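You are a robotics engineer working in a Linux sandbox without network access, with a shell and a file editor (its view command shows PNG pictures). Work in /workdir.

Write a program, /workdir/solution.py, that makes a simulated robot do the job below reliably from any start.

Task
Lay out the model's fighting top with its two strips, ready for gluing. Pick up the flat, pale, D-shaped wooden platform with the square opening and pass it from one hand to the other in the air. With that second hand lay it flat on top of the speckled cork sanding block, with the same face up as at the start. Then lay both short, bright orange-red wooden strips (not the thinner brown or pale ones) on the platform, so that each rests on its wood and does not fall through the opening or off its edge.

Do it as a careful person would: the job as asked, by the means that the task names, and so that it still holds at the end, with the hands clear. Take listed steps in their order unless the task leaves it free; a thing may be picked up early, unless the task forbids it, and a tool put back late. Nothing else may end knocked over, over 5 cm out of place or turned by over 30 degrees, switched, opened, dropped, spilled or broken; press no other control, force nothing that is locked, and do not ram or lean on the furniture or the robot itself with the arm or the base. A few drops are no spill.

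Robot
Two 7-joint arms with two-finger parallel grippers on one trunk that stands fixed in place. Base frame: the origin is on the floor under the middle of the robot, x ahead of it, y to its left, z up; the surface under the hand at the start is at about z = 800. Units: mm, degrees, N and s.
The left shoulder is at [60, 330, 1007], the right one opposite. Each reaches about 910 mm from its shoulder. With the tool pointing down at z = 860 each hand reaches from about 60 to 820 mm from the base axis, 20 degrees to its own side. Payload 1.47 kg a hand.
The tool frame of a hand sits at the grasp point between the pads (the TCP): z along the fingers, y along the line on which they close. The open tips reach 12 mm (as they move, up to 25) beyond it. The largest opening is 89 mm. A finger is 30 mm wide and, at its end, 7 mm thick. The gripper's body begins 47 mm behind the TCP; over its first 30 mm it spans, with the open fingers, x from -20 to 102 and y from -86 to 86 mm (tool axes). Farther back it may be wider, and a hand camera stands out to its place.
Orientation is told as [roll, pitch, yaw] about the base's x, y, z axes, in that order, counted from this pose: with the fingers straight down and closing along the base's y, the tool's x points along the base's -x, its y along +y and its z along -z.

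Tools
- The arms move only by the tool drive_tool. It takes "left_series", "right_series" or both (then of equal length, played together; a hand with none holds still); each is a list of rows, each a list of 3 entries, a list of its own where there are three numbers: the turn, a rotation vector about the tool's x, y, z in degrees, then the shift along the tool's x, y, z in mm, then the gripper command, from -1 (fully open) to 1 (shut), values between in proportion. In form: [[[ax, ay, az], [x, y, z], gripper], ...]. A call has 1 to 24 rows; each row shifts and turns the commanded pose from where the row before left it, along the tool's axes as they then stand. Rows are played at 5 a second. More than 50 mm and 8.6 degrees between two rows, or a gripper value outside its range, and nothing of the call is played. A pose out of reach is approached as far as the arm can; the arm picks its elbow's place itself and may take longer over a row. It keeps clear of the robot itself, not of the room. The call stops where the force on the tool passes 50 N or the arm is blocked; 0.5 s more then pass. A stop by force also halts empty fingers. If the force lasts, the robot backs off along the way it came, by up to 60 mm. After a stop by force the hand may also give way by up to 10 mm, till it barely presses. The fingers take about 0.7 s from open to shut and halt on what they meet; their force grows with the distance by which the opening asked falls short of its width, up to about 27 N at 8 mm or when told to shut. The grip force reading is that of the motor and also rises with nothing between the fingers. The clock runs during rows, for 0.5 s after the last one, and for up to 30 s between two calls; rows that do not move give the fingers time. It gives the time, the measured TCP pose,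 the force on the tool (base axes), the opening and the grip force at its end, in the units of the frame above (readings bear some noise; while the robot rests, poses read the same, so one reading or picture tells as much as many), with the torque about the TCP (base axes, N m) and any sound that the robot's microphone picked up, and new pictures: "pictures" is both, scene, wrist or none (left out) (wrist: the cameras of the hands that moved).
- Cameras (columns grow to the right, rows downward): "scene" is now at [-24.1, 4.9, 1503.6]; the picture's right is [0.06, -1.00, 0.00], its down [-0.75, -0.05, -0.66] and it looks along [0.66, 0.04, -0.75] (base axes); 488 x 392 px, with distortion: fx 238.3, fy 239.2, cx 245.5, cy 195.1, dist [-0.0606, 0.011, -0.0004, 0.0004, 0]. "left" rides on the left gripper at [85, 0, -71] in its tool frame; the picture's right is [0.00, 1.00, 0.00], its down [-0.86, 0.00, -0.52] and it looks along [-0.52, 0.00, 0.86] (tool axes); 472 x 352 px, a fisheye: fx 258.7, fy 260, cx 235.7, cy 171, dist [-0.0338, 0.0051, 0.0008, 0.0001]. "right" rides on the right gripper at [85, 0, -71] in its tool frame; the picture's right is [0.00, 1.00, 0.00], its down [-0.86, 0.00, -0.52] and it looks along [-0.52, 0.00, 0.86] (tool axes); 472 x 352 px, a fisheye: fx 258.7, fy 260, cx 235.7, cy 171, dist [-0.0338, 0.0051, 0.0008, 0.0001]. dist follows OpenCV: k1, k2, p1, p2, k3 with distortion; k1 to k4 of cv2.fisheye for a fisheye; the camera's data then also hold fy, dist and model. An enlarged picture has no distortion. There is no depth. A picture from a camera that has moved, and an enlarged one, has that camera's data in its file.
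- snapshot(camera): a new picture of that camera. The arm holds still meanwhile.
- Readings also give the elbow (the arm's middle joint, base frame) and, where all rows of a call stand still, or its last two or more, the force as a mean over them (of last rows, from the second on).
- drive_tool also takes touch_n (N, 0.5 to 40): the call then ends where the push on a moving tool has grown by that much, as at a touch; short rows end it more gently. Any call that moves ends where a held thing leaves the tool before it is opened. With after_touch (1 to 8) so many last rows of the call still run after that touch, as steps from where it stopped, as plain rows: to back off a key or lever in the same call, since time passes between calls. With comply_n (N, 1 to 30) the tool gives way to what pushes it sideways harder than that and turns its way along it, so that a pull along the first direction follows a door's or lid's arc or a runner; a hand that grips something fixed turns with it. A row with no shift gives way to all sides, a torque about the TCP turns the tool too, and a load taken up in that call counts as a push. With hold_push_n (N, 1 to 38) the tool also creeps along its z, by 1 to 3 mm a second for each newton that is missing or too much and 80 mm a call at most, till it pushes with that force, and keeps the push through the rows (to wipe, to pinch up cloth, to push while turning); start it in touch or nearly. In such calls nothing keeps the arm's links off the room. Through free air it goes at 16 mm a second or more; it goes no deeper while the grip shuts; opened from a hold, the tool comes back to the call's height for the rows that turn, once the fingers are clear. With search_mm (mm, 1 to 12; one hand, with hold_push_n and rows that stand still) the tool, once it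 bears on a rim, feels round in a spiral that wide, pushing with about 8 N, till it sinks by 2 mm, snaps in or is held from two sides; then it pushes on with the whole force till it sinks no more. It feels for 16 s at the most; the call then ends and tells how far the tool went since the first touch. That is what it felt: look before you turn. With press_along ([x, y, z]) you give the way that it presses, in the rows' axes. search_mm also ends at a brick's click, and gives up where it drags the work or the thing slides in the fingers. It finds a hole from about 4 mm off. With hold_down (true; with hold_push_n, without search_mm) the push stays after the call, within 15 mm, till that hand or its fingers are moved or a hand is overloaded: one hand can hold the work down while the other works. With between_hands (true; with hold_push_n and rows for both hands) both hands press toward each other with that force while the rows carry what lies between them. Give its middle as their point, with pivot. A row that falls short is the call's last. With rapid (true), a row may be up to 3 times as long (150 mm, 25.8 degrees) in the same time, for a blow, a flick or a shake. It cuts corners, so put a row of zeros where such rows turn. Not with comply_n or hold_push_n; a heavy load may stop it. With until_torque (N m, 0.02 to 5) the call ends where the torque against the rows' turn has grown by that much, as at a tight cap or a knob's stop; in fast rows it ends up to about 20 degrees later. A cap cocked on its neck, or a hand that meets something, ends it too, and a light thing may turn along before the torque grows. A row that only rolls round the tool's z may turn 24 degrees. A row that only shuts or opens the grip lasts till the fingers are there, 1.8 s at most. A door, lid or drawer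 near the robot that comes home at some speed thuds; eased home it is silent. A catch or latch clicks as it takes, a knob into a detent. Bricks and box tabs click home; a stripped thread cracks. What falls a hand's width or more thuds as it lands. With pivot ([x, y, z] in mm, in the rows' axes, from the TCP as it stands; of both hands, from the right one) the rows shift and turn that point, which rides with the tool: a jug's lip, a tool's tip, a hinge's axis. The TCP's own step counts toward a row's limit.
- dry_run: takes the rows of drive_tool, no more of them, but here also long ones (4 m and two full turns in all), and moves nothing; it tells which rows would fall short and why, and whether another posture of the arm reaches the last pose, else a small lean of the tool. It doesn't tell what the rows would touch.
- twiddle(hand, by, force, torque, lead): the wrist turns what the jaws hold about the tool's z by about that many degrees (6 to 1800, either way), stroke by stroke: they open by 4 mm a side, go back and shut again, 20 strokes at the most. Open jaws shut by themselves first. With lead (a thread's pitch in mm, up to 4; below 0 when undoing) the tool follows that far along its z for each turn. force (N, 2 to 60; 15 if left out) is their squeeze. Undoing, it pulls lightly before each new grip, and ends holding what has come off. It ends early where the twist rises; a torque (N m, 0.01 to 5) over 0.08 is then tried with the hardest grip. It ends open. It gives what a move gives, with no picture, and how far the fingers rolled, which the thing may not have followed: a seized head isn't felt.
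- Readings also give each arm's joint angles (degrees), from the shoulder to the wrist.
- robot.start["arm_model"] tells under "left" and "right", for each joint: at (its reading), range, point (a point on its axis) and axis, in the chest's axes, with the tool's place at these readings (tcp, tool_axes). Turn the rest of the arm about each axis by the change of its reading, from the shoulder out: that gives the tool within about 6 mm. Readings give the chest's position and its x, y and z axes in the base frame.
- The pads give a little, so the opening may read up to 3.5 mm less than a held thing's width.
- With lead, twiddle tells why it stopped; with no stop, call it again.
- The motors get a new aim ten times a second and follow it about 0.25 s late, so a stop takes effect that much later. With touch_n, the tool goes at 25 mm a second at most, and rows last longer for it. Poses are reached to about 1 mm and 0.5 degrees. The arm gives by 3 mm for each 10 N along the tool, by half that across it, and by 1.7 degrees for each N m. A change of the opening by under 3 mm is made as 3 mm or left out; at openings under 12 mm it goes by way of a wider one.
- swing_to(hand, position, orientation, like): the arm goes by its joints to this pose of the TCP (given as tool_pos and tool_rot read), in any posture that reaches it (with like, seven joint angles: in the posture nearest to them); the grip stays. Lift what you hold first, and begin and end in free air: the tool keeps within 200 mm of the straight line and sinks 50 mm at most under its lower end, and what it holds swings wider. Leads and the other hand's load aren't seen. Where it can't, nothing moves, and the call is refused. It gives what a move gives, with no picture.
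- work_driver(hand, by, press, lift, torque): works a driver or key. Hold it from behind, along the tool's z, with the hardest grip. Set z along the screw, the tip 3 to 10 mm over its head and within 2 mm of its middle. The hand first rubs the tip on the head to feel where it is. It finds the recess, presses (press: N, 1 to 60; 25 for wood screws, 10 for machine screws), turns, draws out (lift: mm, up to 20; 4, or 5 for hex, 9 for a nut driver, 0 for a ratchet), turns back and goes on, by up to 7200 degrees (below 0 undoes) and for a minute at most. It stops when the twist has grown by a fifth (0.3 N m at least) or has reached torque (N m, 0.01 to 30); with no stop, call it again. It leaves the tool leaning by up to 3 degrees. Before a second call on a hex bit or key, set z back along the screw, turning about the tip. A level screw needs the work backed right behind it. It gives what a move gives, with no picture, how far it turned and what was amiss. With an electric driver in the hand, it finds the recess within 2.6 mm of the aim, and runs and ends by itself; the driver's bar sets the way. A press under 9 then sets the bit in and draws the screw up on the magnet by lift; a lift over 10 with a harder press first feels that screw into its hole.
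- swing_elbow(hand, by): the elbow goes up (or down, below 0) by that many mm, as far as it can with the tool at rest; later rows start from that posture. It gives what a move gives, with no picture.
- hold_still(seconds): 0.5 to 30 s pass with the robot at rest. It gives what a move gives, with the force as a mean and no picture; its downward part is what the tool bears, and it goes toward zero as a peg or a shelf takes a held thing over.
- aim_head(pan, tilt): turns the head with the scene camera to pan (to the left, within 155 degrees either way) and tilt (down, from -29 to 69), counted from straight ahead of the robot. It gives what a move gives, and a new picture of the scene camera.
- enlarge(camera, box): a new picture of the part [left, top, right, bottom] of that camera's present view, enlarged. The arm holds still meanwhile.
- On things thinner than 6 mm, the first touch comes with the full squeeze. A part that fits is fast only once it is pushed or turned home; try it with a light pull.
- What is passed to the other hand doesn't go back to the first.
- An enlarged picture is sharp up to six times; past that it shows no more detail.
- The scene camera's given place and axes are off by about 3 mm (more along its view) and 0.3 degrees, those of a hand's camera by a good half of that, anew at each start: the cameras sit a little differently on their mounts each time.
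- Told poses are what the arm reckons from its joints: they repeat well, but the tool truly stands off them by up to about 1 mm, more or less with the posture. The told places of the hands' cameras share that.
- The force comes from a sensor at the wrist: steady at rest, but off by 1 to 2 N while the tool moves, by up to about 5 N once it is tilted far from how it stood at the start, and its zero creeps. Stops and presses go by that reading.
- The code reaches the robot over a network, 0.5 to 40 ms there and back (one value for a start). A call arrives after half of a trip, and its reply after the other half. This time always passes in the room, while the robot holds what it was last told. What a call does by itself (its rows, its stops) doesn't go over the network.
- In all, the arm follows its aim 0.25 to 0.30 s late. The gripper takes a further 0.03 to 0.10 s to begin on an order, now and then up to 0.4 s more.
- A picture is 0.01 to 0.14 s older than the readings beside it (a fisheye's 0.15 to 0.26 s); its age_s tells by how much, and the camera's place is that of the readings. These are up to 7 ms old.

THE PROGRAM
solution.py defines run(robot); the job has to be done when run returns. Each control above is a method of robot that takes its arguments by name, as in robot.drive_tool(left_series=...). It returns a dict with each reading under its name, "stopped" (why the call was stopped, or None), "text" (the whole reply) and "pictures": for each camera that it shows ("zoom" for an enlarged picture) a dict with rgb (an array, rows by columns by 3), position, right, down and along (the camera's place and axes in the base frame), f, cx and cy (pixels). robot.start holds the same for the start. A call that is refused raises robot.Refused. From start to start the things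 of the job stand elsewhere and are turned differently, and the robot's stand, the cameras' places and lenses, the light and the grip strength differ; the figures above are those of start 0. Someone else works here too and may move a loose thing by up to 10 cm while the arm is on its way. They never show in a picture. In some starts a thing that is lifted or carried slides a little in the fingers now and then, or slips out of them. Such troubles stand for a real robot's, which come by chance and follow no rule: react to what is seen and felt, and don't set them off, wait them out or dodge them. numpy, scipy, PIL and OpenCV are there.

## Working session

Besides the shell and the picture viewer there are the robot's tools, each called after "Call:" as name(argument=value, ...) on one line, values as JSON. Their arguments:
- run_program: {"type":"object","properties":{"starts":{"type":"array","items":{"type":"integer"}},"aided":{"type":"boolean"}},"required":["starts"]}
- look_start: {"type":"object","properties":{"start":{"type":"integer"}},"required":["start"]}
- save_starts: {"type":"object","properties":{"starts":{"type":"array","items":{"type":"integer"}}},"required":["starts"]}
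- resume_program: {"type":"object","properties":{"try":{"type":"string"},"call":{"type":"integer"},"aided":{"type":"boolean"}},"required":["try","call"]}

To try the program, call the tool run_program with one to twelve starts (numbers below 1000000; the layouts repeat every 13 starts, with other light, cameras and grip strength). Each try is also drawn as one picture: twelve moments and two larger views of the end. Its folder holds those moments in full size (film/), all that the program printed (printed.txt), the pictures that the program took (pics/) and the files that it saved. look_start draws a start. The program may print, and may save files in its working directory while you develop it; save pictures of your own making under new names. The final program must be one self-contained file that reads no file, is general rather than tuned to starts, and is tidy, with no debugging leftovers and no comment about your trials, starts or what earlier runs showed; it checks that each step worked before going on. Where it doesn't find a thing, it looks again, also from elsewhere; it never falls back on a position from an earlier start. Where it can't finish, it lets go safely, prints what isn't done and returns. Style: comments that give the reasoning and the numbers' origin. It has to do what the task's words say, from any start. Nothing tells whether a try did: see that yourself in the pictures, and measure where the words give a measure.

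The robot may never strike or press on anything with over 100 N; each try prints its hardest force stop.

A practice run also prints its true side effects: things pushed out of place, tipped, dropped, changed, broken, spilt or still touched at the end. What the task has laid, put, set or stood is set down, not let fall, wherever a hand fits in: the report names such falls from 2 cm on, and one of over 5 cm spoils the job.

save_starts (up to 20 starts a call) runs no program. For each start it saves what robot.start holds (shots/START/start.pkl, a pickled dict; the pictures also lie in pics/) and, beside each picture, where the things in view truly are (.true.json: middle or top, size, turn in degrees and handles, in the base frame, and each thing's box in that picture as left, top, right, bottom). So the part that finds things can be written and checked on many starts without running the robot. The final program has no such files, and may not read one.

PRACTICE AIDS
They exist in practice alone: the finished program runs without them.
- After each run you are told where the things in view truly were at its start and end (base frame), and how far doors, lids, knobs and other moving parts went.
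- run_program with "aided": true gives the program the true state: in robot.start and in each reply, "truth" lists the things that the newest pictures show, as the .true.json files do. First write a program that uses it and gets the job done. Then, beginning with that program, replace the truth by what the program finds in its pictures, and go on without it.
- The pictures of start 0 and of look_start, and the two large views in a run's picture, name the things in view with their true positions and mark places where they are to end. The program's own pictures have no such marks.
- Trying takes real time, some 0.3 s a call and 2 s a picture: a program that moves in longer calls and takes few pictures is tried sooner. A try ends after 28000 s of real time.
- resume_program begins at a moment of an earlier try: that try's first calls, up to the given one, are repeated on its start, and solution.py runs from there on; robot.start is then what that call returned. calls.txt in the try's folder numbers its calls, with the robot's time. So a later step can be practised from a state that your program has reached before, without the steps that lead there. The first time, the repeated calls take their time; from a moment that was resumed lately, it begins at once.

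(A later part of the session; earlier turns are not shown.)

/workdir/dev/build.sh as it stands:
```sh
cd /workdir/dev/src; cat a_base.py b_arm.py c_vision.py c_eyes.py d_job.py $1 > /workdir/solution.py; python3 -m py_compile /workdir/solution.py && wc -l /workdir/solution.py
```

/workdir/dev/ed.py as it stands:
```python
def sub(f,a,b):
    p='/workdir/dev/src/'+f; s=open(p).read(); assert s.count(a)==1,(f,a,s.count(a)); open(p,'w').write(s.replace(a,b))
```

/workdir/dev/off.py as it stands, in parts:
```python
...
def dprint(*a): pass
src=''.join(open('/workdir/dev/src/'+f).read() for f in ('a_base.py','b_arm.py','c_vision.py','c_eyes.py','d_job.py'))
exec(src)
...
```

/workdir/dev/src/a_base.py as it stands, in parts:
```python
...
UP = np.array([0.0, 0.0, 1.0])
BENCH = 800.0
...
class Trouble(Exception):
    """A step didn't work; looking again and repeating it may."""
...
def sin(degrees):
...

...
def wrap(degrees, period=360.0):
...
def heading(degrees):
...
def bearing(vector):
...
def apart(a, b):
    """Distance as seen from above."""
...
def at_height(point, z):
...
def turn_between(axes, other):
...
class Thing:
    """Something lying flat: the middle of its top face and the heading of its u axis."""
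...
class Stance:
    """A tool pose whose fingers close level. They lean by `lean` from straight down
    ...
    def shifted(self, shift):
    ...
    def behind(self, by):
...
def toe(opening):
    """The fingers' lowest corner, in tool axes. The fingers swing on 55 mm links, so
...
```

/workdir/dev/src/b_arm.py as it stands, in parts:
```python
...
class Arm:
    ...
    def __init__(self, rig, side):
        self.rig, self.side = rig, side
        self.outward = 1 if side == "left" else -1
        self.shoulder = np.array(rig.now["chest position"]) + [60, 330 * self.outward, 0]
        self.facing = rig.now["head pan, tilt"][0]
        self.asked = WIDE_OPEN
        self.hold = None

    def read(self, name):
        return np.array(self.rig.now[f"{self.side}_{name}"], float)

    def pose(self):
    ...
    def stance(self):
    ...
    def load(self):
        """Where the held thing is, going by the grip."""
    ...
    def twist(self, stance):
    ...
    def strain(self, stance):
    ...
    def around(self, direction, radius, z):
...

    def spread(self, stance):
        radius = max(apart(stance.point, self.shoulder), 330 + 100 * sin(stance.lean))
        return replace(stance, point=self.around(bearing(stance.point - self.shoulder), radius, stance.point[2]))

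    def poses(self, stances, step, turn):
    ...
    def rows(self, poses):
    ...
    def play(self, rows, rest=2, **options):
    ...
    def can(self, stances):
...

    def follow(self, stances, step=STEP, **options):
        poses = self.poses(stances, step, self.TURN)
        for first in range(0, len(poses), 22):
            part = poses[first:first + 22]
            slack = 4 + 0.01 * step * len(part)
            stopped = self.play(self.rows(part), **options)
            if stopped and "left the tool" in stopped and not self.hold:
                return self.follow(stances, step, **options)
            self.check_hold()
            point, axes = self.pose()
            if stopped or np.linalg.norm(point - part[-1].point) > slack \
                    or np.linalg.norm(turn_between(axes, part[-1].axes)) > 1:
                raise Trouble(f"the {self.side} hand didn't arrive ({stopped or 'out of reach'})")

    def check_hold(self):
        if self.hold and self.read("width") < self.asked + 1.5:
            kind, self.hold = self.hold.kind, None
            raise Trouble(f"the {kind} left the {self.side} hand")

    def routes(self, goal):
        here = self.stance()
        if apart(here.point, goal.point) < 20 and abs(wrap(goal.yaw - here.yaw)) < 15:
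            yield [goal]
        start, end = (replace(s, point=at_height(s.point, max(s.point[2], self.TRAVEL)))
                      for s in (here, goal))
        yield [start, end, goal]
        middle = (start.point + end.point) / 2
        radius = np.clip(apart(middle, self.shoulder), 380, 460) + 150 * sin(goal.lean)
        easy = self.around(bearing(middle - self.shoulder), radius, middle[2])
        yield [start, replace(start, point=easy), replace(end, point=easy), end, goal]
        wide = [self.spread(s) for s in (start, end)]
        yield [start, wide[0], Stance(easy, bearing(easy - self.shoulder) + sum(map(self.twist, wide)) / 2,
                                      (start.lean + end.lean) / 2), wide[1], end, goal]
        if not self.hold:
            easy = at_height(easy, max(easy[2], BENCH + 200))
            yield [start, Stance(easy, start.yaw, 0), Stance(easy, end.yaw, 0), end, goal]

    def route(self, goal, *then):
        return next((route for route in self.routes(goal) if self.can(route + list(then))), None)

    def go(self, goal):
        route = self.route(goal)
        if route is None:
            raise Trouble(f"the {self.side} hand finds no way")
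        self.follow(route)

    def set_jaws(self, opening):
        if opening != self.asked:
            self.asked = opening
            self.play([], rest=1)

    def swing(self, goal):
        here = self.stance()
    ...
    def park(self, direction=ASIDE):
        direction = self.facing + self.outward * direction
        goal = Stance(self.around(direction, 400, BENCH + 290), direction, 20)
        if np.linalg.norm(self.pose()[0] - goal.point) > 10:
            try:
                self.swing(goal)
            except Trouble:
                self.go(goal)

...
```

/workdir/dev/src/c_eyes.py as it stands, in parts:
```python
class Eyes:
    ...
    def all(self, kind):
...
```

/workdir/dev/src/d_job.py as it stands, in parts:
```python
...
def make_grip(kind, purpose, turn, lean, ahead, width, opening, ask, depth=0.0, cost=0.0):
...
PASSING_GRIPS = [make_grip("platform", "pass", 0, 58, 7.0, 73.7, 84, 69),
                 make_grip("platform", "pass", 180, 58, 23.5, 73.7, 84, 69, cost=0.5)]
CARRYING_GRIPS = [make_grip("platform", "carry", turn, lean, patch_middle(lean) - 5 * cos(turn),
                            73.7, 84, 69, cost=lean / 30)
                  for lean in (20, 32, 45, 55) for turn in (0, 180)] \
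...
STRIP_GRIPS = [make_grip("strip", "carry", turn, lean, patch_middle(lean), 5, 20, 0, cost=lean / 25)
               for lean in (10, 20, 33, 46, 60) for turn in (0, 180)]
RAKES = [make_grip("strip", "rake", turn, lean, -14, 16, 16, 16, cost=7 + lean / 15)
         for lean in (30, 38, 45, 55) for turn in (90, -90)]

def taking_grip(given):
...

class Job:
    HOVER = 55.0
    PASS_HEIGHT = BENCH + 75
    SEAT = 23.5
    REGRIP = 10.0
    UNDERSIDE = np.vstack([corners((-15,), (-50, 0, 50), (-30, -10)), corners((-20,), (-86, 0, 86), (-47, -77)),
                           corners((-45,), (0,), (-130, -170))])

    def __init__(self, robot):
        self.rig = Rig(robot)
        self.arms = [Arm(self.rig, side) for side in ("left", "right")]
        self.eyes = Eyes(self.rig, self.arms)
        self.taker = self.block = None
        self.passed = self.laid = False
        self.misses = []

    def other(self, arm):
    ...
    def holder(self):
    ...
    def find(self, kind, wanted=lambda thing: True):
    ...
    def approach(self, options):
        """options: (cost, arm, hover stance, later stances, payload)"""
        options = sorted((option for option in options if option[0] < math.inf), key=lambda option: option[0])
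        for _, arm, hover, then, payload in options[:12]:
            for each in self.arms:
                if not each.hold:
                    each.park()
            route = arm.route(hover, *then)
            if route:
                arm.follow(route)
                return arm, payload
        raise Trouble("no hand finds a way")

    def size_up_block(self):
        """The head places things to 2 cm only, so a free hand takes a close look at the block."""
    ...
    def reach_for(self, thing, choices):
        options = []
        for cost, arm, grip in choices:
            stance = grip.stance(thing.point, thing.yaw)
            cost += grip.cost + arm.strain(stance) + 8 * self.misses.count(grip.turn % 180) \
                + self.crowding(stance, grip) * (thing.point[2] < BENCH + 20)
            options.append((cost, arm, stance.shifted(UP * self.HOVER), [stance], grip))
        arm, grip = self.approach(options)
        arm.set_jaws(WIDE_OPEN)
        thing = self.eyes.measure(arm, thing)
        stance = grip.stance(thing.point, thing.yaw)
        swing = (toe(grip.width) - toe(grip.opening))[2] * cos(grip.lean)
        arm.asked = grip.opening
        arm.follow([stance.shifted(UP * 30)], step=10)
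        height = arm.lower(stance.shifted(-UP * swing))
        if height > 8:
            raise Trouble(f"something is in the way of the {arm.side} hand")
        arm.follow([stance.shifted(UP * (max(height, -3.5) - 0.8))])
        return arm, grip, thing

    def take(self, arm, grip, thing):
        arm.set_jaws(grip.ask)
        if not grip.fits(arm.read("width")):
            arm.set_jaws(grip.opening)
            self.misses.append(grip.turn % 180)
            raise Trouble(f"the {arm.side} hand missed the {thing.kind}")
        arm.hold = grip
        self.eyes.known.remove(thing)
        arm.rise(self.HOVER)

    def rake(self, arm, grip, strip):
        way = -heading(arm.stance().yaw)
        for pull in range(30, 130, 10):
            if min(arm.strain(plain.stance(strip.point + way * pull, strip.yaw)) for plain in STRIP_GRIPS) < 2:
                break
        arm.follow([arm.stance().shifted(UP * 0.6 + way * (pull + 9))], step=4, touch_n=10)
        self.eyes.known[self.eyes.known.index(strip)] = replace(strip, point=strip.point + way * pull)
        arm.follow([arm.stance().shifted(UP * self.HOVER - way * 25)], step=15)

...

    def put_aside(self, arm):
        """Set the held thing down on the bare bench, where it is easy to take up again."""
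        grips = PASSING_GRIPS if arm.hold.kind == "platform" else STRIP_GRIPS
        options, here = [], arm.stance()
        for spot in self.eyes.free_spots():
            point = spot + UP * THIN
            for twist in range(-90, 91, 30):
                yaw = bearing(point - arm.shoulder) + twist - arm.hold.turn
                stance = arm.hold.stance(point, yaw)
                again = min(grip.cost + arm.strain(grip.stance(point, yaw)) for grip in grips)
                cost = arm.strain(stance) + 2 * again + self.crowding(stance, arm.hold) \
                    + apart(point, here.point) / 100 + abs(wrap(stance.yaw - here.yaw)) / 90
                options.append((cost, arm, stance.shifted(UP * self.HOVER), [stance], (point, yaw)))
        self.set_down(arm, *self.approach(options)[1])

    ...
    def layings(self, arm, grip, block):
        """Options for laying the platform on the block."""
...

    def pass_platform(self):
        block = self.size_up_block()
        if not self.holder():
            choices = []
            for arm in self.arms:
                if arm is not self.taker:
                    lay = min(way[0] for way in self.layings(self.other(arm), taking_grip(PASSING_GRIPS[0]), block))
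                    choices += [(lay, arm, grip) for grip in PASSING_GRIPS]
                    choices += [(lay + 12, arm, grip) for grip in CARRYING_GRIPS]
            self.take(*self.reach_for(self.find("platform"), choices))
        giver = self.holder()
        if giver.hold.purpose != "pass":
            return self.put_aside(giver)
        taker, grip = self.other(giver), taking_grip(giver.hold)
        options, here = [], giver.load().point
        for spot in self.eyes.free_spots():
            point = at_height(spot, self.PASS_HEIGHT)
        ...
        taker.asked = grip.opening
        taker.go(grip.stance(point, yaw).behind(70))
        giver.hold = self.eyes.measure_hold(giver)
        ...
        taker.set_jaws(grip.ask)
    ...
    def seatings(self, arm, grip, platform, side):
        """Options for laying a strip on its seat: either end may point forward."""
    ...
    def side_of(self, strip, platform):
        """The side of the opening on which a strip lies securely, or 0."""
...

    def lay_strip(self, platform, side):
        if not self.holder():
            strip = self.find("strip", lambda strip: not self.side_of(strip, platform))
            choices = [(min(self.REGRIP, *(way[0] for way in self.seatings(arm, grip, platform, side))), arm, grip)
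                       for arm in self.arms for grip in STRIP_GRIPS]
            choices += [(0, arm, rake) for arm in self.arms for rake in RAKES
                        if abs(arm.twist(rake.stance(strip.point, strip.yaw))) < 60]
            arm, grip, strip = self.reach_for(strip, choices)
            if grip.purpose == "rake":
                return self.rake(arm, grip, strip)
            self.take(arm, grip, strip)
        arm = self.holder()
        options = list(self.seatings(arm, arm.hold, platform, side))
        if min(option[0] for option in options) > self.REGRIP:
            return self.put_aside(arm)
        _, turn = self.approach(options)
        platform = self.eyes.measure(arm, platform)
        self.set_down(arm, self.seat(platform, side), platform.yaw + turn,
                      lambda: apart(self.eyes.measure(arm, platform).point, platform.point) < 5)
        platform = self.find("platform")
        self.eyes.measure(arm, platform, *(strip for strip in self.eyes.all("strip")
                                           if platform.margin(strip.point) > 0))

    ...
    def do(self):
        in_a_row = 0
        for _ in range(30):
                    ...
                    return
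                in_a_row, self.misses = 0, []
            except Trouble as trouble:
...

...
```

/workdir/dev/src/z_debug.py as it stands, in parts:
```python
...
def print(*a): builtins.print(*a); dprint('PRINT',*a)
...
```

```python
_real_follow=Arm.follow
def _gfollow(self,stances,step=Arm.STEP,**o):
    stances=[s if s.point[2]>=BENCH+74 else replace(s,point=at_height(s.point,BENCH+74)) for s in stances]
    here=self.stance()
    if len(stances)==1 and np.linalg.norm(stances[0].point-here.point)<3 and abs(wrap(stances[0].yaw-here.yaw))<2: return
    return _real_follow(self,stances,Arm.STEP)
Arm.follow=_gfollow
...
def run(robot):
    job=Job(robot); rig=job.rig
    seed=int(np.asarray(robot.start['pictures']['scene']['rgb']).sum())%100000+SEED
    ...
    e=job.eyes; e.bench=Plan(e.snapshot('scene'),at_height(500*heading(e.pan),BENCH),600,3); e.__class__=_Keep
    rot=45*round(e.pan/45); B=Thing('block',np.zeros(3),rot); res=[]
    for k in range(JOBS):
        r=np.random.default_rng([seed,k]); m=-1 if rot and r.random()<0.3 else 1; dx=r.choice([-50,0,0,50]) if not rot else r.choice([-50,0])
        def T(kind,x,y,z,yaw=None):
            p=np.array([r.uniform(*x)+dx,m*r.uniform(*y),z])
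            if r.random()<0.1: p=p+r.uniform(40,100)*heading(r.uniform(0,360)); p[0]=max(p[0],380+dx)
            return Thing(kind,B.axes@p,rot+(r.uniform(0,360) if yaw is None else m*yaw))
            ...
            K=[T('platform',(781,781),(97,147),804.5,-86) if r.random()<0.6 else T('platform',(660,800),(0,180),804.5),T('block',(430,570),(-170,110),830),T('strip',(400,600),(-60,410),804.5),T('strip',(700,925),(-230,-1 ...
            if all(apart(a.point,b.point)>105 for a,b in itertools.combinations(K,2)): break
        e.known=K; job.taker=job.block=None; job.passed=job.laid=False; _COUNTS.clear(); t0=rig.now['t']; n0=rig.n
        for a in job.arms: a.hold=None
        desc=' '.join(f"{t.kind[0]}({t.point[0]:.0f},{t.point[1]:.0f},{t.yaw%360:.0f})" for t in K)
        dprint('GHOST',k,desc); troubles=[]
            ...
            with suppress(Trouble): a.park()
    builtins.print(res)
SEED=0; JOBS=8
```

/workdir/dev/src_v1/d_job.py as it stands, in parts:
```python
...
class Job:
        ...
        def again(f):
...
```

View /tmp/s.png

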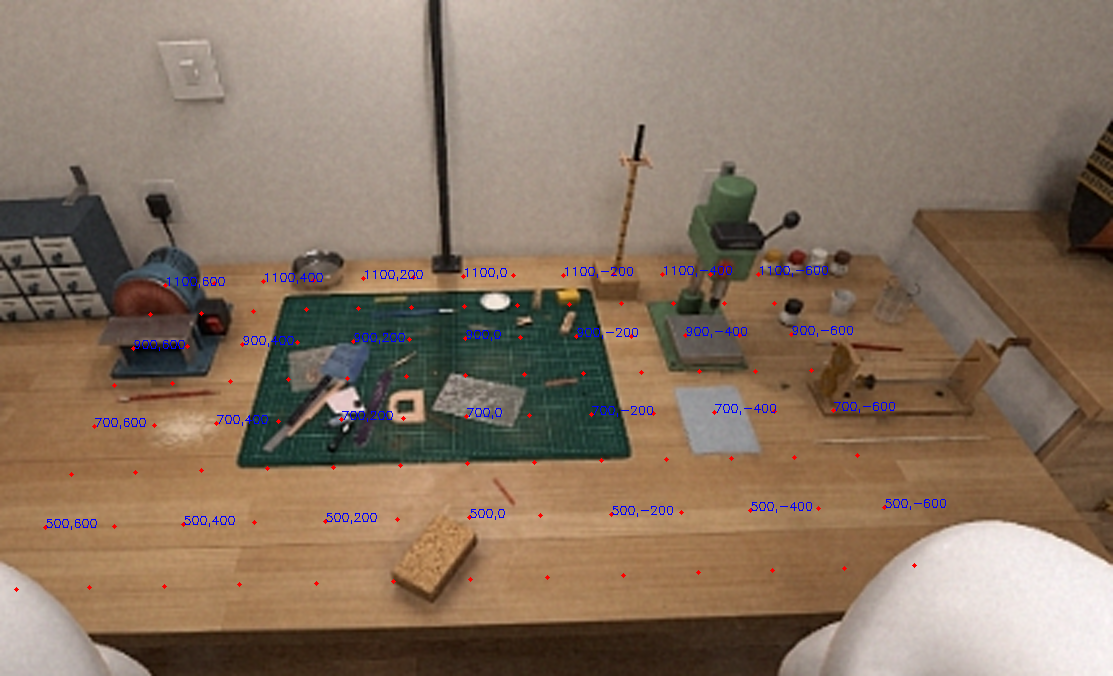

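```bash
cd /workdir; cp -r dev/src dev/src_v2; cat > /tmp/e3.py <<'EOF'
from ed import sub
# --- arm
sub('b_arm.py','''        self.hold = None

    def read''','''        self.hold = None
        self.failed = []

    def read''')
sub('b_arm.py','''        return (max(0, stretch - 560) / 40) ** 2 + (max(0, 235 - stretch) / 40) ** 2 \\
            + (max(0, abs(self.twist(stance)) - 60) / 30) ** 2 + stretch / 1000
''','''        doubt = sum(4 + 4 * (abs(stance.lean - old.lean) < 5) for old in self.failed
                    if apart(stance.point, old.point) < 70 and abs(wrap(stance.yaw - old.yaw)) < 20)
        return (max(0, stretch - 560) / 40) ** 2 + (max(0, 235 - stretch) / 40) ** 2 \\
            + (max(0, abs(self.twist(stance)) - 60) / 30) ** 2 + stretch / 1000 + doubt
''')
sub('b_arm.py','''    def spread(self, stance):
        radius = max(apart(stance.point, self.shoulder), 330 + 100 * sin(stance.lean))
        return replace(stance, point=self.around(bearing(stance.point - self.shoulder), radius, stance.point[2]))
''','''    def within(self, stance, least, most):
        radius = np.clip(apart(stance.point, self.shoulder), least, most)
        return replace(stance, point=self.around(bearing(stance.point - self.shoulder), radius, stance.point[2]))
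''')
a=open('/workdir/dev/src/b_arm.py').read()
i,j=a.index('    def follow('),a.index('    def check_hold(')
a=a[:i]+'''    def follow(self, stances, step=STEP, again=True, **options):
        poses = self.poses(stances, step, self.TURN)
        for first in range(0, len(poses), 22):
            part = poses[first:first + 22]
            stopped = self.play(self.rows(part), **options)
            if stopped and "left the tool" in stopped and not self.hold:
                return self.follow(stances, step, **options)
            self.check_hold()
            point, axes = self.pose()
            if stopped or np.linalg.norm(point - part[-1].point) > 4 + 0.01 * step * len(part) \\
                    or np.linalg.norm(turn_between(axes, part[-1].axes)) > 1:
                if again and not stopped:
                    return self.follow(poses[first + len(part) - 1:], step, again=False, **options)
                self.failed.append(stances[-1])
                raise Trouble(f"the {self.side} hand didn't arrive ({stopped or 'out of reach'})")

'''+a[j:]
i,j=a.index('    def routes('),a.index('    def set_jaws(')
a=a[:i]+'''    def routes(self, goal):
        here = self.stance()
        if apart(here.point, goal.point) < 20 and abs(wrap(goal.yaw - here.yaw)) < 15:
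            yield [goal]
        start, end = (replace(s, point=at_height(s.point, max(s.point[2], self.TRAVEL)))
                      for s in (here, goal))
        tail = [self.within(end, 0, 650), end, goal]
        yield [start, *tail]
        middle = (start.point + end.point) / 2
        radius = np.clip(apart(middle, self.shoulder), 380, 460) + 150 * sin(goal.lean)
        easy = self.around(bearing(middle - self.shoulder), radius, middle[2])
        yield [start, replace(start, point=easy), replace(end, point=easy), *tail]
        wide = [self.within(s, 330 + 100 * sin(s.lean), 650) for s in (start, end)]
        yaw = bearing(easy - self.shoulder) + (self.twist(start) + self.twist(end)) / 2
        yield [start, wide[0], Stance(easy, yaw, (start.lean + end.lean) / 2), wide[1], *tail]
        if not self.hold:
            easy = at_height(easy, max(easy[2], BENCH + 200))
            yield [start, Stance(easy, start.yaw, 0), Stance(easy, end.yaw, 0), *tail]

    def route(self, goal, *then):
        for route in self.routes(goal):
            if self.can(route + list(then)):
                return route
        self.failed.append(goal)
        return None

    def travel(self, route):
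        if route is None:
            raise Trouble(f"the {self.side} hand finds no way")
        self.follow(route[:-2])
        self.follow(route[-2:], touch_n=15)

'''+a[j:]
a=a.replace('self.go(goal)','self.travel(self.route(goal))')
open('/workdir/dev/src/b_arm.py','w').write(a)
# --- job
sub('d_job.py','''RAKES = [make_grip("strip", "rake", turn, lean, -14, 16, 16, 16, cost=7 + lean / 15)
         for lean in (30, 38, 45, 55) for turn in (90, -90)]''','''RAKES = [make_grip("strip", "rake", turn + skew, lean, -14 - abs(skew) / 3, 16, 16, 16,
                   cost=7 + lean / 15 + abs(skew) / 15)
         for lean in (30, 45, 58) for turn in (90, -90) for skew in (-45, -22, 0, 22, 45)]''')
sub('d_job.py','''        self.misses = []
''','')
sub('d_job.py','''arm.strain(stance) + 8 * self.misses.count(grip.turn % 180) \\
                + self.crowding''','''arm.strain(stance) + self.crowding''')
sub('d_job.py','''            self.misses.append(grip.turn % 180)
''','''            arm.failed.append(arm.stance())
''')
sub('d_job.py','in_a_row, self.misses = 0, []','in_a_row = 0')
sub('d_job.py','''                arm.follow(route)
''','''                arm.travel(route)
''')
sub('d_job.py','''        if height > 8:
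''','''        if height > 8:
            arm.failed.append(stance)
''')
sub('d_job.py','taker.go(grip.stance(point, yaw).behind(70))','taker.travel(taker.route(grip.stance(point, yaw).behind(70), grip.stance(point, yaw)))')
sub('d_job.py','''        way = -heading(arm.stance().yaw)
        for pull in range(30, 130, 10):
            if min(arm.strain(plain.stance(strip.point + way * pull, strip.yaw)) for plain in STRIP_GRIPS) < 2:
                break
        arm.follow([arm.stance().shifted(UP * 0.6 + way * (pull + 9))], step=4, touch_n=10)
        self.eyes.known[self.eyes.known.index(strip)] = replace(strip, point=strip.point + way * pull)
''','''        here = arm.stance()
        way = -heading(here.yaw)
        gap = (strip.point - here.point - here.axes @ toe(grip.width)) @ way - 5
        for pull in range(50, 160, 10):
            raked = Thing("strip", strip.point + way * pull, here.yaw + 90)
            if min(arm.strain(plain.stance(raked.point, raked.yaw)) for plain in STRIP_GRIPS[:4]) < 2:
                break
        arm.follow([here.shifted(UP * 0.6 + way * (gap + pull))], step=4, touch_n=10)
        self.eyes.known[self.eyes.known.index(strip)] = raked
''')
sub('d_job.py','''    def put_aside(self, arm):
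        """Set the held thing down on the bare bench, where it is easy to take up again."""
        grips = PASSING_GRIPS if arm.hold.kind == "platform" else STRIP_GRIPS
''','''    def put_aside(self, arm, choices=None):
        """Set the held thing down on the bare bench, where it is easy to take up again."""
        grips = PASSING_GRIPS if arm.hold.kind == "platform" else STRIP_GRIPS
        choices = sorted(choices or [(0, arm, grip) for grip in grips], key=lambda choice: choice[0])[:6]
''')
sub('d_job.py','''                again = min(grip.cost + arm.strain(grip.stance(point, yaw)) for grip in grips)
''','''                again = min(cost + grip.cost + next_arm.strain(grip.stance(point, yaw))
                            for cost, next_arm, grip in choices)
''')
a=open('/workdir/dev/src/d_job.py').read()
i,j=a.index('    def pass_platform('),a.index('        taker, grip = self.other(giver)')
a=a[:i]+'''    def laying_cost(self, arm, block):
        for cost, _, hover, then, _ in cheapest(self.layings(arm, taking_grip(PASSING_GRIPS[0]), block), 4):
            if arm.route(hover, *then):
                return cost
        return 100.0

    def pass_platform(self):
        block = self.size_up_block()
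        givers = [arm for arm in self.arms if arm is not self.taker]
        for arm in self.arms:
            if not arm.hold:
                arm.park()
        lay = {arm: self.laying_cost(self.other(arm), block) for arm in givers}
        passing = [(lay[arm], arm, grip) for arm in givers for grip in PASSING_GRIPS]
        if not self.holder():
            carrying = [(min(lay.values()) + 12, arm, grip) for arm in self.arms for grip in CARRYING_GRIPS]
            self.take(*self.reach_for(self.find("platform"), passing + carrying))
        giver = self.holder()
        if giver.hold.purpose != "pass":
            return self.put_aside(giver, passing)
'''+a[j:]
i,j=a.index('    def lay_strip('),a.index('        _, turn = self.approach(options)')
a=a[:i]+'''    def lay_strip(self, platform, side):
        seating = [(min(way[0] for way in self.seatings(arm, grip, platform, side)), arm, grip)
                   for arm in self.arms for grip in STRIP_GRIPS]
        regrip = min(choice[0] for choice in seating) + self.REGRIP
        if not self.holder():
            strip = self.find("strip", lambda strip: not self.side_of(strip, platform))
            choices = [(min(cost, regrip), arm, grip) for cost, arm, grip in seating]
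            if strip.point @ heading(self.eyes.pan) > 650:
                choices += [(regrip - self.REGRIP, arm, rake) for arm in self.arms for rake in RAKES
                            if abs(arm.twist(rake.stance(strip.point, strip.yaw))) < 30]
                choices = [(cost + (5 * sin(grip.lean) * sin(arm.twist(grip.stance(strip.point, strip.yaw)))) ** 2,
                            arm, grip) for cost, arm, grip in choices]
            arm, grip, strip = self.reach_for(strip, choices)
            if grip.purpose == "rake":
                return self.rake(arm, grip, strip)
            self.take(arm, grip, strip)
        arm = self.holder()
        options = list(self.seatings(arm, arm.hold, platform, side))
        if min(option[0] for option in options) > regrip:
            return self.put_aside(arm, seating)
'''+a[j:]
a=a.replace('''        options = sorted((option for option in options if option[0] < math.inf), key=lambda option: option[0])
        for _, arm, hover, then, payload in options[:12]:''','''        for _, arm, hover, then, payload in cheapest(options, 12):''')
a=a.replace('''sorted(choices or [(0, arm, grip) for grip in grips], key=lambda choice: choice[0])[:6]''','''cheapest(choices or [(0, arm, grip) for grip in grips], 8)''')
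a=a.replace('''class Job:''','''def cheapest(options, count):
    return sorted((option for option in options if option[0] < math.inf), key=lambda option: option[0])[:count]


class Job:''')
open('/workdir/dev/src/d_job.py','w').write(a)
sub('z_ghost.py',"def _gfollow(self,stances,step=Arm.STEP,**o):\n","def _gfollow(self,stances,step=Arm.STEP,again=True,**o):\n    if not stances: return\n")
sub('z_ghost.py',"_real_follow(self,stances,Arm.STEP)","_real_follow(self,stances,Arm.STEP,again,**({'touch_n':15} if o.get('touch_n')==15 else {}))")
sub('z_ghost.py',"for a in job.arms: a.hold=None\n        desc","for a in job.arms: a.hold=None; a.failed=[]\n        desc")
EOF
PYTHONPATH=dev:$PYTHONPATH python3 /tmp/e3.py; sed -i "s/job=Job(robot); rig=job.rig/job=Job(robot); rig=job.rig; dprint('SEED',int(np.asarray(robot.start['pictures']['scene']['rgb']).sum())%100000)/" dev/src/z_ghost.py; sh dev/build.sh "z_debug.py z_ghost.py"
PYTHONPATH=dev:$PYTHONPATH python3 - <<'EOF'
from off import *
import json,glob
class R:
    def __init__(s,pan): s.now={'chest position':[0,0,1007],'head pan, tilt':[pan,50]}
for s in range(13):
    T=set()
    for f in glob.glob(f'shots/{s}/pics/*.true.json')+glob.glob(f'shots/{s+13}/pics/*.true.json'):
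        d=json.load(open(f)); d=d if isinstance(d,list) else d.get('things',d)
        T|={(t['centre'][0],t['centre'][1],t['yaw']) for t in d if t['name']=='notched trestletree'}
    pan=34 if s in(9,12) else 3; arms=[Arm(R(pan),x) for x in('left','right')]
    for x,y,yaw in T:
        p=np.array([x,y,804.5])
        if p@heading(pan)>650:
            o=[]
            for a in arms:
                for g in STRIP_GRIPS+RAKES:
                    st=g.stance(p,yaw); tw=a.twist(st)
                    if g.purpose=='rake' and abs(tw)>30: continue
                    o.append((round(g.cost+a.strain(st)+(5*sin(g.lean)*sin(tw))**2,1),a.side[0],g.purpose,g.lean,g.turn,int(tw)))
            o.sort(); print(s,(x,y,yaw),[k for k in o if k[2]=='carry'][0],[k for k in o if k[2]=='rake'][:1])
EOF
```

```text
1244 /workdir/solution.py
0 (732.0, -151.0, -131.0) (1.8, 'r', 'carry', 10, 180, 33) [(12.1, 'l', 'rake', 45, 90, -5)]
1 (782.0, -160.0, 97.0) (inf, 'l', 'carry', 10, 0, 130) [(9.7, 'r', 'rake', 30, -90, -6)]
2 (745.0, -197.0, -6.0) (1.6, 'r', 'carry', 10, 0, -16) [(13.8, 'r', 'rake', 30, 45, 26)]
3 (775.0, -166.0, 65.0) (5.0, 'r', 'carry', 20, 0, 51) [(11.5, 'r', 'rake', 30, -68, -15)]
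4 (887.0, -166.0, 91.0) (inf, 'l', 'carry', 10, 0, 121) [(13.3, 'r', 'rake', 58, -90, -10)]
5 (921.0, -221.0, 24.0) (6.8, 'r', 'carry', 60, 0, 17) [(inf, 'l', 'rake', 30, -68, -11)]
6 (710.0, -143.0, 113.0) (3.3, 'r', 'carry', 10, 180, -82) [(9.6, 'r', 'rake', 30, -90, 6)]
8 (774.0, -227.0, -168.0) (1.4, 'r', 'carry', 20, 180, 3) [(inf, 'l', 'rake', 30, 112, -17)]
9 (786.0, 495.0, -158.0) (2.1, 'l', 'carry', 33, 180, 9) [(inf, 'r', 'rake', 30, -135, 17)]
10 (705.0, -178.0, -155.0) (1.0, 'r', 'carry', 10, 180, 11) [(13.6, 'l', 'rake', 58, 112, -4)]
11 (743.0, -107.0, -173.0) (1.5, 'r', 'carry', 20, 180, -11) [(15.1, 'l', 'rake', 45, 135, -5)]
12 (716.0, 500.0, -105.0) (2.0, 'l', 'carry', 10, 180, 60) [(11.0, 'l', 'rake', 30, 90, -28)]
```

```bash
cd /workdir; cat > /tmp/e4.py <<'EOF'
from ed import sub
sub('z_ghost.py',"dx=r.choice([-50,0,0,50]) if not rot else r.choice([-50,0])","dx=(round((PX-781)/50)*50 if not rot else r.choice([-50,0,0]))")
sub('z_ghost.py',"    rot=45*round","    PX=[t for t in robot.start['truth'] if t['name']=='fighting top'][0]['centre'][0] if abs(e.pan)<20 else 781\n    rot=45*round")
sub('z_ghost.py',"p[0]=max(p[0],380+dx)","p[0]=np.clip(p[0],390+dx,925+dx); p[1]=max(p[1],-235) if m>0 else p[1]")
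sub('z_ghost.py',"for a,b in itertools.combinations(K,2)): break","for a,b in itertools.combinations(K,2)) and all(min(apart(t.point,a.shoulder) for a in job.arms)<(872 if t.kind=='strip' else 830) for t in K): break")
sub('z_ghost.py',"JOBS=8","JOBS=16")
sub('z_ghost.py',"    builtins.print(res)","    builtins.print(' '.join(f'{a}{b}' for a,b in res))")
EOF
PYTHONPATH=dev:$PYTHONPATH python3 /tmp/e4.py; sh dev/build.sh "z_debug.py z_ghost.py"
cat > dev/gr.sh <<'EOF'
#!/bin/sh
grep RESULT $1*/debug.txt | grep -v "${2:-\} 0 }" | sed 's/runs.0.._start//; s/.debug.txt:RESULT//; s/passing the platform, laying it and laying the strips/PASS/; s/laying the platform and the strips/LAY/; s/ of the strips//; s/the right hand/R/g; s/the left hand/L/g; s/ arrive .out of reach..//g; s/no hand finds a way/NOWAY/' | cut -c1-200
EOF
chmod +x dev/gr.sh
```

```text
1245 /workdir/solution.py
```

Call:
run_program(starts=[9,12,22,25,2,3], aided=true)

```text
start 9: the program ran to its end; ended at 1818 s after 1038 calls; force stops 0; side effects: none; picture: runs/027_start9/film.png
truly, at the start (base frame, mm): fighting top middle [483.0, 621.0, 805.0], turned -41.0 degrees; sanding block middle [374.0, 303.0, 815.0], turned 90.0 degrees; notched trestletree middle [786.0, 495.0, 805.0], turned -158.0 degrees; notched trestletree middle [123.0, 467.0, 802.0], turned 171.0 degrees; marker cap middle [338.0, 730.0, 807.0], turned -159.0 degrees; steel rule middle [346.0, 729.0, 803.0], turned -164.0 degrees; glue tube cap middle [364.0, 677.0, 810.0], turned -96.0 degrees; pin vice middle [375.0, 645.0, 810.0], turned 23.0 degrees; glue tube middle [383.0, 675.0, 807.0], turned -96.0 degrees; flat marker middle [391.0, 750.0, 807.0], turned -159.0 degrees; lime strip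 middle [405.0, 734.0, 804.0], turned -164.0 degrees; pencil middle [229.0, 937.0, 804.0], turned -41.0 degrees; paper scrap middle [422.0, 703.0, 804.0], its own corners [[396.0, 693.0, 803.0], [432.0, 663.0, 803.0], [457.0, 723.0, 804.0], [421.0, 731.0, 806.0]], 100% lying open; narrow lime strip middle [430.0, 735.0, 804.0], turned -164.0 degrees; black bottle cap middle [434.0, 682.0, 807.0], turned -45.0 degrees; thread hank middle [431.0, 795.0, 804.0], turned -45.0 degrees
truly, at the end (base frame, mm): fighting top middle [483.0, 621.0, 805.0], turned -41.0 degrees; sanding block middle [374.0, 303.0, 815.0], turned 90.0 degrees; notched trestletree middle [123.0, 467.0, 802.0], turned 171.0 degrees
truly, parts that move: drill switch turns from -12 (shut) to 12 (open) degrees: -12 at the start, -12 to -12 on the way, -12 at the end; drill chuck turns from 0 (shut) to 360 (open) degrees: 0 at the start, 0 to 0 on the way, 0 at the end; drill quill slides from 0 (shut) to 30 (open) mm: -0 at the start, -0 to -0 on the way, -0 at the end; drill feed lever turns from 0 (shut) to 60 (open) degrees: -0 at the start, -0 to -0 on the way, -0 at the end; serving bobbin slides from 0 (shut) to 130 (open) mm: 0 at the start, 0 to 0 on the way, 0 at the end; serving lay shaft turns from 0 (shut) to 360 (open) degrees: -0 at the start, -0 to -0 on the way, -0 at the end; sanding disc turns from 0 (shut) to 360 (open) degrees: 0 at the start, 0 to 0 on the way, 0 at the end; sander switch turns from -12 (shut) to 12 (open) degrees: -12 at the start, -12 to -12 on the way, -12 at the end
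ok0 ok0 ok0 ok2 ok0 ok0 ok0 ok0 ok0 ok0 ok0 ok0 ok0 ok1 ok0 ok2

start 12: the program ran to its end; ended at 1682 s after 969 calls; force stops 0; side effects: none; picture: runs/027_start12/film.png
truly, at the start (base frame, mm): fighting top middle [389.0, 573.0, 805.0], turned -135.0 degrees; sanding block middle [374.0, 408.0, 815.0], turned -120.0 degrees; notched trestletree middle [716.0, 500.0, 805.0], turned -105.0 degrees; notched trestletree middle [246.0, 368.0, 802.0], turned -34.0 degrees; walnut batten middle [462.0, 586.0, 804.0], turned -84.0 degrees; pin vice middle [339.0, 680.0, 810.0], turned 23.0 degrees; nail file middle [412.0, 694.0, 805.0], turned 33.0 degrees; empty zip bag middle [541.0, 585.0, 804.0], its own corners [[472.0, 622.0, 804.0], [530.0, 501.0, 804.0], [613.0, 540.0, 804.0], [556.0, 662.0, 804.0]], 100% lying open; glue tube middle [348.0, 710.0, 807.0], turned -96.0 degrees; glue tube cap middle [329.0, 712.0, 810.0], turned -96.0 degrees; black bottle cap middle [398.0, 717.0, 807.0], turned -45.0 degrees; paper scrap middle [386.0, 738.0, 804.0], its own corners [[360.0, 729.0, 803.0], [397.0, 698.0, 803.0], [421.0, 758.0, 804.0], [385.0, 767.0, 806.0]], 100% lying open; lime strip middle [370.0, 769.0, 804.0], turned -164.0 degrees; narrow lime strip middle [395.0, 770.0, 804.0], turned -164.0 degrees; marker cap middle [303.0, 765.0, 807.0], turned -159.0 degrees; steel rule middle [311.0, 765.0, 803.0], turned -164.0 degrees
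truly, at the end (base frame, mm): fighting top middle [389.0, 573.0, 805.0], turned -135.0 degrees; sanding block middle [374.0, 408.0, 815.0], turned -120.0 degrees; notched trestletree middle [716.0, 500.0, 805.0], turned -105.0 degrees; notched trestletree middle [246.0, 368.0, 802.0], turned -34.0 degrees
truly, parts that move: drill switch turns from -12 (shut) to 12 (open) degrees: -12 at the start, -12 to -12 on the way, -12 at the end; drill chuck turns from 0 (shut) to 360 (open) degrees: 0 at the start, 0 to 0 on the way, 0 at the end; drill quill slides from 0 (shut) to 30 (open) mm: -0 at the start, -0 to -0 on the way, -0 at the end; drill feed lever turns from 0 (shut) to 60 (open) degrees: -0 at the start, -0 to -0 on the way, -0 at the end; serving bobbin slides from 0 (shut) to 130 (open) mm: 0 at the start, 0 to 0 on the way, 0 at the end; sanding disc turns from 0 (shut) to 360 (open) degrees: 0 at the start, 0 to 0 on the way, 0 at the end; serving lay shaft turns from 0 (shut) to 360 (open) degrees: -0 at the start, -0 to -0 on the way, -0 at the end
ok0 ok0 ok0 ok0 ok0 ok0 ok0 ok1 ok0 ok0 ok0 ok0 ok0 ok0 ok0 ok0

start 22: the program ran to its end; ended at 1735 s after 987 calls; force stops 0; side effects: none; picture: runs/027_start22/film.png
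truly, at the start (base frame, mm): fighting top middle [483.0, 621.0, 805.0], turned -41.0 degrees; sanding block middle [374.0, 303.0, 815.0], turned 90.0 degrees; notched trestletree middle [786.0, 495.0, 805.0], turned -158.0 degrees; notched trestletree middle [123.0, 467.0, 802.0], turned 171.0 degrees; pin vice middle [375.0, 645.0, 810.0], turned 23.0 degrees; walnut batten middle [497.0, 551.0, 804.0], turned -84.0 degrees; glue tube cap middle [364.0, 677.0, 810.0], turned -96.0 degrees; glue tube middle [383.0, 675.0, 807.0], turned -96.0 degrees; nail file middle [447.0, 658.0, 805.0], turned 33.0 degrees; black bottle cap middle [434.0, 682.0, 807.0], turned -45.0 degrees; paper scrap middle [422.0, 703.0, 804.0], its own corners [[396.0, 693.0, 803.0], [432.0, 663.0, 803.0], [457.0, 723.0, 804.0], [421.0, 731.0, 806.0]], 100% lying open; empty zip bag middle [577.0, 549.0, 804.0], its own corners [[508.0, 587.0, 804.0], [565.0, 465.0, 804.0], [649.0, 505.0, 804.0], [591.0, 627.0, 804.0]], 100% lying open; marker cap middle [338.0, 730.0, 807.0], turned -159.0 degrees; steel rule middle [346.0, 729.0, 803.0], turned -164.0 degrees; lime strip middle [405.0, 734.0, 804.0], turned -164.0 degrees; narrow lime strip middle [430.0, 735.0, 804.0], turned -164.0 degrees
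truly, at the end (base frame, mm): fighting top middle [483.0, 621.0, 805.0], turned -41.0 degrees; sanding block middle [374.0, 303.0, 815.0], turned 90.0 degrees; notched trestletree middle [786.0, 495.0, 805.0], turned -158.0 degrees; notched trestletree middle [123.0, 467.0, 802.0], turned 171.0 degrees
truly, parts that move: drill switch turns from -12 (shut) to 12 (open) degrees: -12 at the start, -12 to -12 on the way, -12 at the end; drill chuck turns from 0 (shut) to 360 (open) degrees: 0 at the start, 0 to 0 on the way, 0 at the end; drill quill slides from 0 (shut) to 30 (open) mm: -0 at the start, -0 to -0 on the way, -0 at the end; drill feed lever turns from 0 (shut) to 60 (open) degrees: -0 at the start, -0 to -0 on the way, -0 at the end; serving bobbin slides from 0 (shut) to 130 (open) mm: 0 at the start, 0 to 0 on the way, 0 at the end; sanding disc turns from 0 (shut) to 360 (open) degrees: 0 at the start, 0 to 0 on the way, 0 at the end; sander switch turns from -12 (shut) to 12 (open) degrees: -12 at the start, -12 to -12 on the way, -12 at the end
ok0 ok0 ok0 ok0 ok2 ok0 ok0 ok1 ok0 ok0 ok0 ok0 ok0 ok1 ok0 ok0

start 25: the program ran to its end; ended at 1650 s after 1362 calls; force stops 0; side effects: none; picture: runs/027_start25/film.png
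truly, at the start (base frame, mm): fighting top middle [389.0, 573.0, 805.0], turned -135.0 degrees; sanding block middle [374.0, 408.0, 815.0], turned -120.0 degrees; notched trestletree middle [716.0, 500.0, 805.0], turned -105.0 degrees; notched trestletree middle [246.0, 368.0, 802.0], turned -34.0 degrees; walnut batten middle [462.0, 586.0, 804.0], turned -84.0 degrees; empty zip bag middle [541.0, 585.0, 804.0], its own corners [[472.0, 622.0, 804.0], [530.0, 501.0, 804.0], [613.0, 540.0, 804.0], [556.0, 662.0, 804.0]], 100% lying open; pin vice middle [339.0, 680.0, 810.0], turned 23.0 degrees; nail file middle [412.0, 694.0, 805.0], turned 33.0 degrees; black bottle cap middle [398.0, 717.0, 807.0], turned -45.0 degrees; glue tube middle [348.0, 710.0, 807.0], turned -96.0 degrees; glue tube cap middle [329.0, 712.0, 810.0], turned -96.0 degrees; paper scrap middle [386.0, 738.0, 804.0], its own corners [[360.0, 729.0, 803.0], [397.0, 698.0, 803.0], [421.0, 758.0, 804.0], [385.0, 767.0, 806.0]], 100% lying open; cutting mat middle [555.0, 697.0, 801.0], turned -45.0 degrees; crosstree middle [521.0, 746.0, 804.0], turned -5.0 degrees; narrow lime strip middle [395.0, 770.0, 804.0], turned -164.0 degrees; lime strip middle [370.0, 769.0, 804.0], turned -164.0 degrees
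truly, at the end (base frame, mm): fighting top middle [389.0, 573.0, 805.0], turned -135.0 degrees; sanding block middle [374.0, 408.0, 815.0], turned -120.0 degrees; notched trestletree middle [716.0, 500.0, 805.0], turned -105.0 degrees; notched trestletree middle [246.0, 368.0, 802.0], turned -34.0 degrees
truly, parts that move: drill switch turns from -12 (shut) to 12 (open) degrees: -12 at the start, -12 to -12 on the way, -12 at the end; drill chuck turns from 0 (shut) to 360 (open) degrees: 0 at the start, 0 to 0 on the way, 0 at the end; drill quill slides from 0 (shut) to 30 (open) mm: -0 at the start, -0 to -0 on the way, -0 at the end; drill feed lever turns from 0 (shut) to 60 (open) degrees: -0 at the start, -0 to -0 on the way, -0 at the end; serving bobbin slides from 0 (shut) to 130 (open) mm: 0 at the start, 0 to 0 on the way, 0 at the end; serving lay shaft turns from 0 (shut) to 360 (open) degrees: -0 at the start, -0 to -0 on the way, -0 at the end
ok0 ok0 ok0 FA10 ok0 ok0 ok0 ok0 ok0 ok0 ok0 ok0 ok1 ok2 ok0 ok0

start 2: the program ran to its end; ended at 2181 s after 1130 calls; force stops 0; side effects: none; picture: runs/027_start2/film.png
truly, at the start (base frame, mm): fighting top middle [831.0, 97.0, 805.0], turned -86.0 degrees; sanding block middle [570.0, -103.0, 815.0], turned -10.0 degrees; notched trestletree middle [745.0, -197.0, 805.0], turned -6.0 degrees; notched trestletree middle [491.0, 46.0, 802.0], turned -115.0 degrees; pin vice middle [771.0, 191.0, 810.0], turned -22.0 degrees; glue tube middle [798.0, 206.0, 807.0], turned -141.0 degrees
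truly, at the end (base frame, mm): fighting top middle [831.0, 97.0, 805.0], turned -86.0 degrees; sanding block middle [570.0, -103.0, 815.0], turned -10.0 degrees; notched trestletree middle [745.0, -197.0, 805.0], turned -6.0 degrees; notched trestletree middle [491.0, 46.0, 802.0], turned -115.0 degrees
truly, parts that move: drill switch turns from -12 (shut) to 12 (open) degrees: -12 at the start, -12 to -12 on the way, -12 at the end; drill quill slides from 0 (shut) to 30 (open) mm: -0 at the start, -0 to -0 on the way, -0 at the end; drill feed lever turns from 0 (shut) to 60 (open) degrees: -0 at the start, -0 to -0 on the way, -0 at the end; drill chuck turns from 0 (shut) to 360 (open) degrees: 0 at the start, 0 to 0 on the way, 0 at the end; serving bobbin slides from 0 (shut) to 130 (open) mm: 0 at the start, 0 to 0 on the way, 0 at the end
ok0 ok0 ok2 ok0 ok0 ok0 ok0 ok1 ok0 ok0 ok0 ok1 ok0 ok0 ok0 ok0

start 3: the program ran to its end; ended at 1987 s after 1001 calls; force stops 0; side effects: none; picture: runs/027_start3/film.png
truly, at the start (base frame, mm): fighting top middle [781.0, 97.0, 805.0], turned -86.0 degrees; sanding block middle [438.0, -43.0, 815.0], turned -119.0 degrees; notched trestletree middle [775.0, -166.0, 805.0], turned 65.0 degrees; notched trestletree middle [423.0, 227.0, 802.0], turned -100.0 degrees; pin vice middle [721.0, 191.0, 810.0], turned -22.0 degrees
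truly, at the end (base frame, mm): fighting top middle [781.0, 97.0, 805.0], turned -86.0 degrees; sanding block middle [438.0, -43.0, 815.0], turned -119.0 degrees; notched trestletree middle [775.0, -166.0, 805.0], turned 65.0 degrees; notched trestletree middle [423.0, 227.0, 802.0], turned -100.0 degrees
truly, parts that move: drill switch turns from -12 (shut) to 12 (open) degrees: -12 at the start, -12 to -12 on the way, -12 at the end; drill chuck turns from 0 (shut) to 360 (open) degrees: 0 at the start, 0 to 0 on the way, 0 at the end; drill quill slides from 0 (shut) to 30 (open) mm: -0 at the start, -0 to -0 on the way, -0 at the end; drill feed lever turns from 0 (shut) to 60 (open) degrees: -0 at the start, -0 to -0 on the way, -0 at the end; serving bobbin slides from 0 (shut) to 130 (open) mm: 0 at the start, 0 to 0 on the way, 0 at the end; serving lay shaft turns from 0 (shut) to 360 (open) degrees: -0 at the start, -0 to -0 on the way, -0 at the end; serving crank turns from 0 (shut) to 360 (open) degrees: -0 at the start, -0 to -0 on the way, -0 at the end
ok0 ok1 ok0 ok0 ok1 ok0 ok0 ok0 ok0 ok1 ok0 ok0 ok0 ok0 ok0 ok0
```

```bash
cd /workdir; dev/gr.sh runs/027 '} 0 '
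```

```text
12 7 ok p(328,670,224) b(252,386,63) s(379,352,321) s(583,389,167) {} 1 114s 407 {"R didn't"}
2 2 ok p(746,11,194) b(577,-56,31) s(537,43,189) s(788,-213,82) {} 2 113s 144 {"R didn't", "L didn't"}
2 7 ok p(808,145,53) b(615,72,209) s(459,68,296) s(812,-129,126) {'rake': 1} 1 155s 489 {"L didn't"}
2 11 ok p(831,118,274) b(493,29,116) s(638,265,36) s(835,-146,283) {'put_aside': 1, 'rake': 1} 1 163s 748 {"R didn't"}
22 4 ok p(436,618,16) b(435,221,17) s(178,506,126) s(752,531,302) {} 2 131s 224 {"R didn't", "L didn't"}
22 7 ok p(468,613,78) b(268,357,5) s(155,499,29) s(736,443,337) {} 1 100s 410 {"L didn't"}
22 13 ok p(445,463,126) b(383,229,199) s(166,413,285) s(629,441,348) {} 1 126s 774 {"R didn't"}
25 3 FAIL laying 2 p(415,572,158) b(358,336,46) s(119,409,158) s(744,462,127) {} 10 64s 169 {'NOWAY.', "R didn't"}
25 12 ok p(457,648,319) b(386,267,150) s(272,320,8) s(637,449,27) {} 1 102s 1074 {"R didn't"}
25 13 ok p(493,475,235) b(281,392,6) s(411,289,54) s(409,666,113) {'put_aside': 1} 2 121s 1151 {'NOWAY.'}
3 1 ok p(771,36,274) b(537,-148,104) s(590,124,272) s(872,-139,286) {'rake': 1} 1 151s 59 {"R didn't"}
3 4 ok p(781,130,274) b(486,-141,143) s(581,391,275) s(816,-215,317) {} 1 121s 273 {"R didn't"}
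3 9 ok p(781,114,274) b(455,-66,232) s(587,64,346) s(781,-216,305) {} 1 114s 581 {"R didn't"}
9 3 ok p(622,482,131) b(241,389,319) s(336,230,171) s(397,644,58) {'put_aside': 1} 2 128s 172 {'NOWAY.'}
9 13 ok p(438,576,233) b(250,362,246) s(167,594,268) s(703,549,74) {} 1 139s 803 {"R didn't"}
9 15 ok p(629,476,131) b(250,382,25) s(459,302,81) s(581,727,157) {'put_aside': 1} 2 137s 954 {'NOWAY.'}
```

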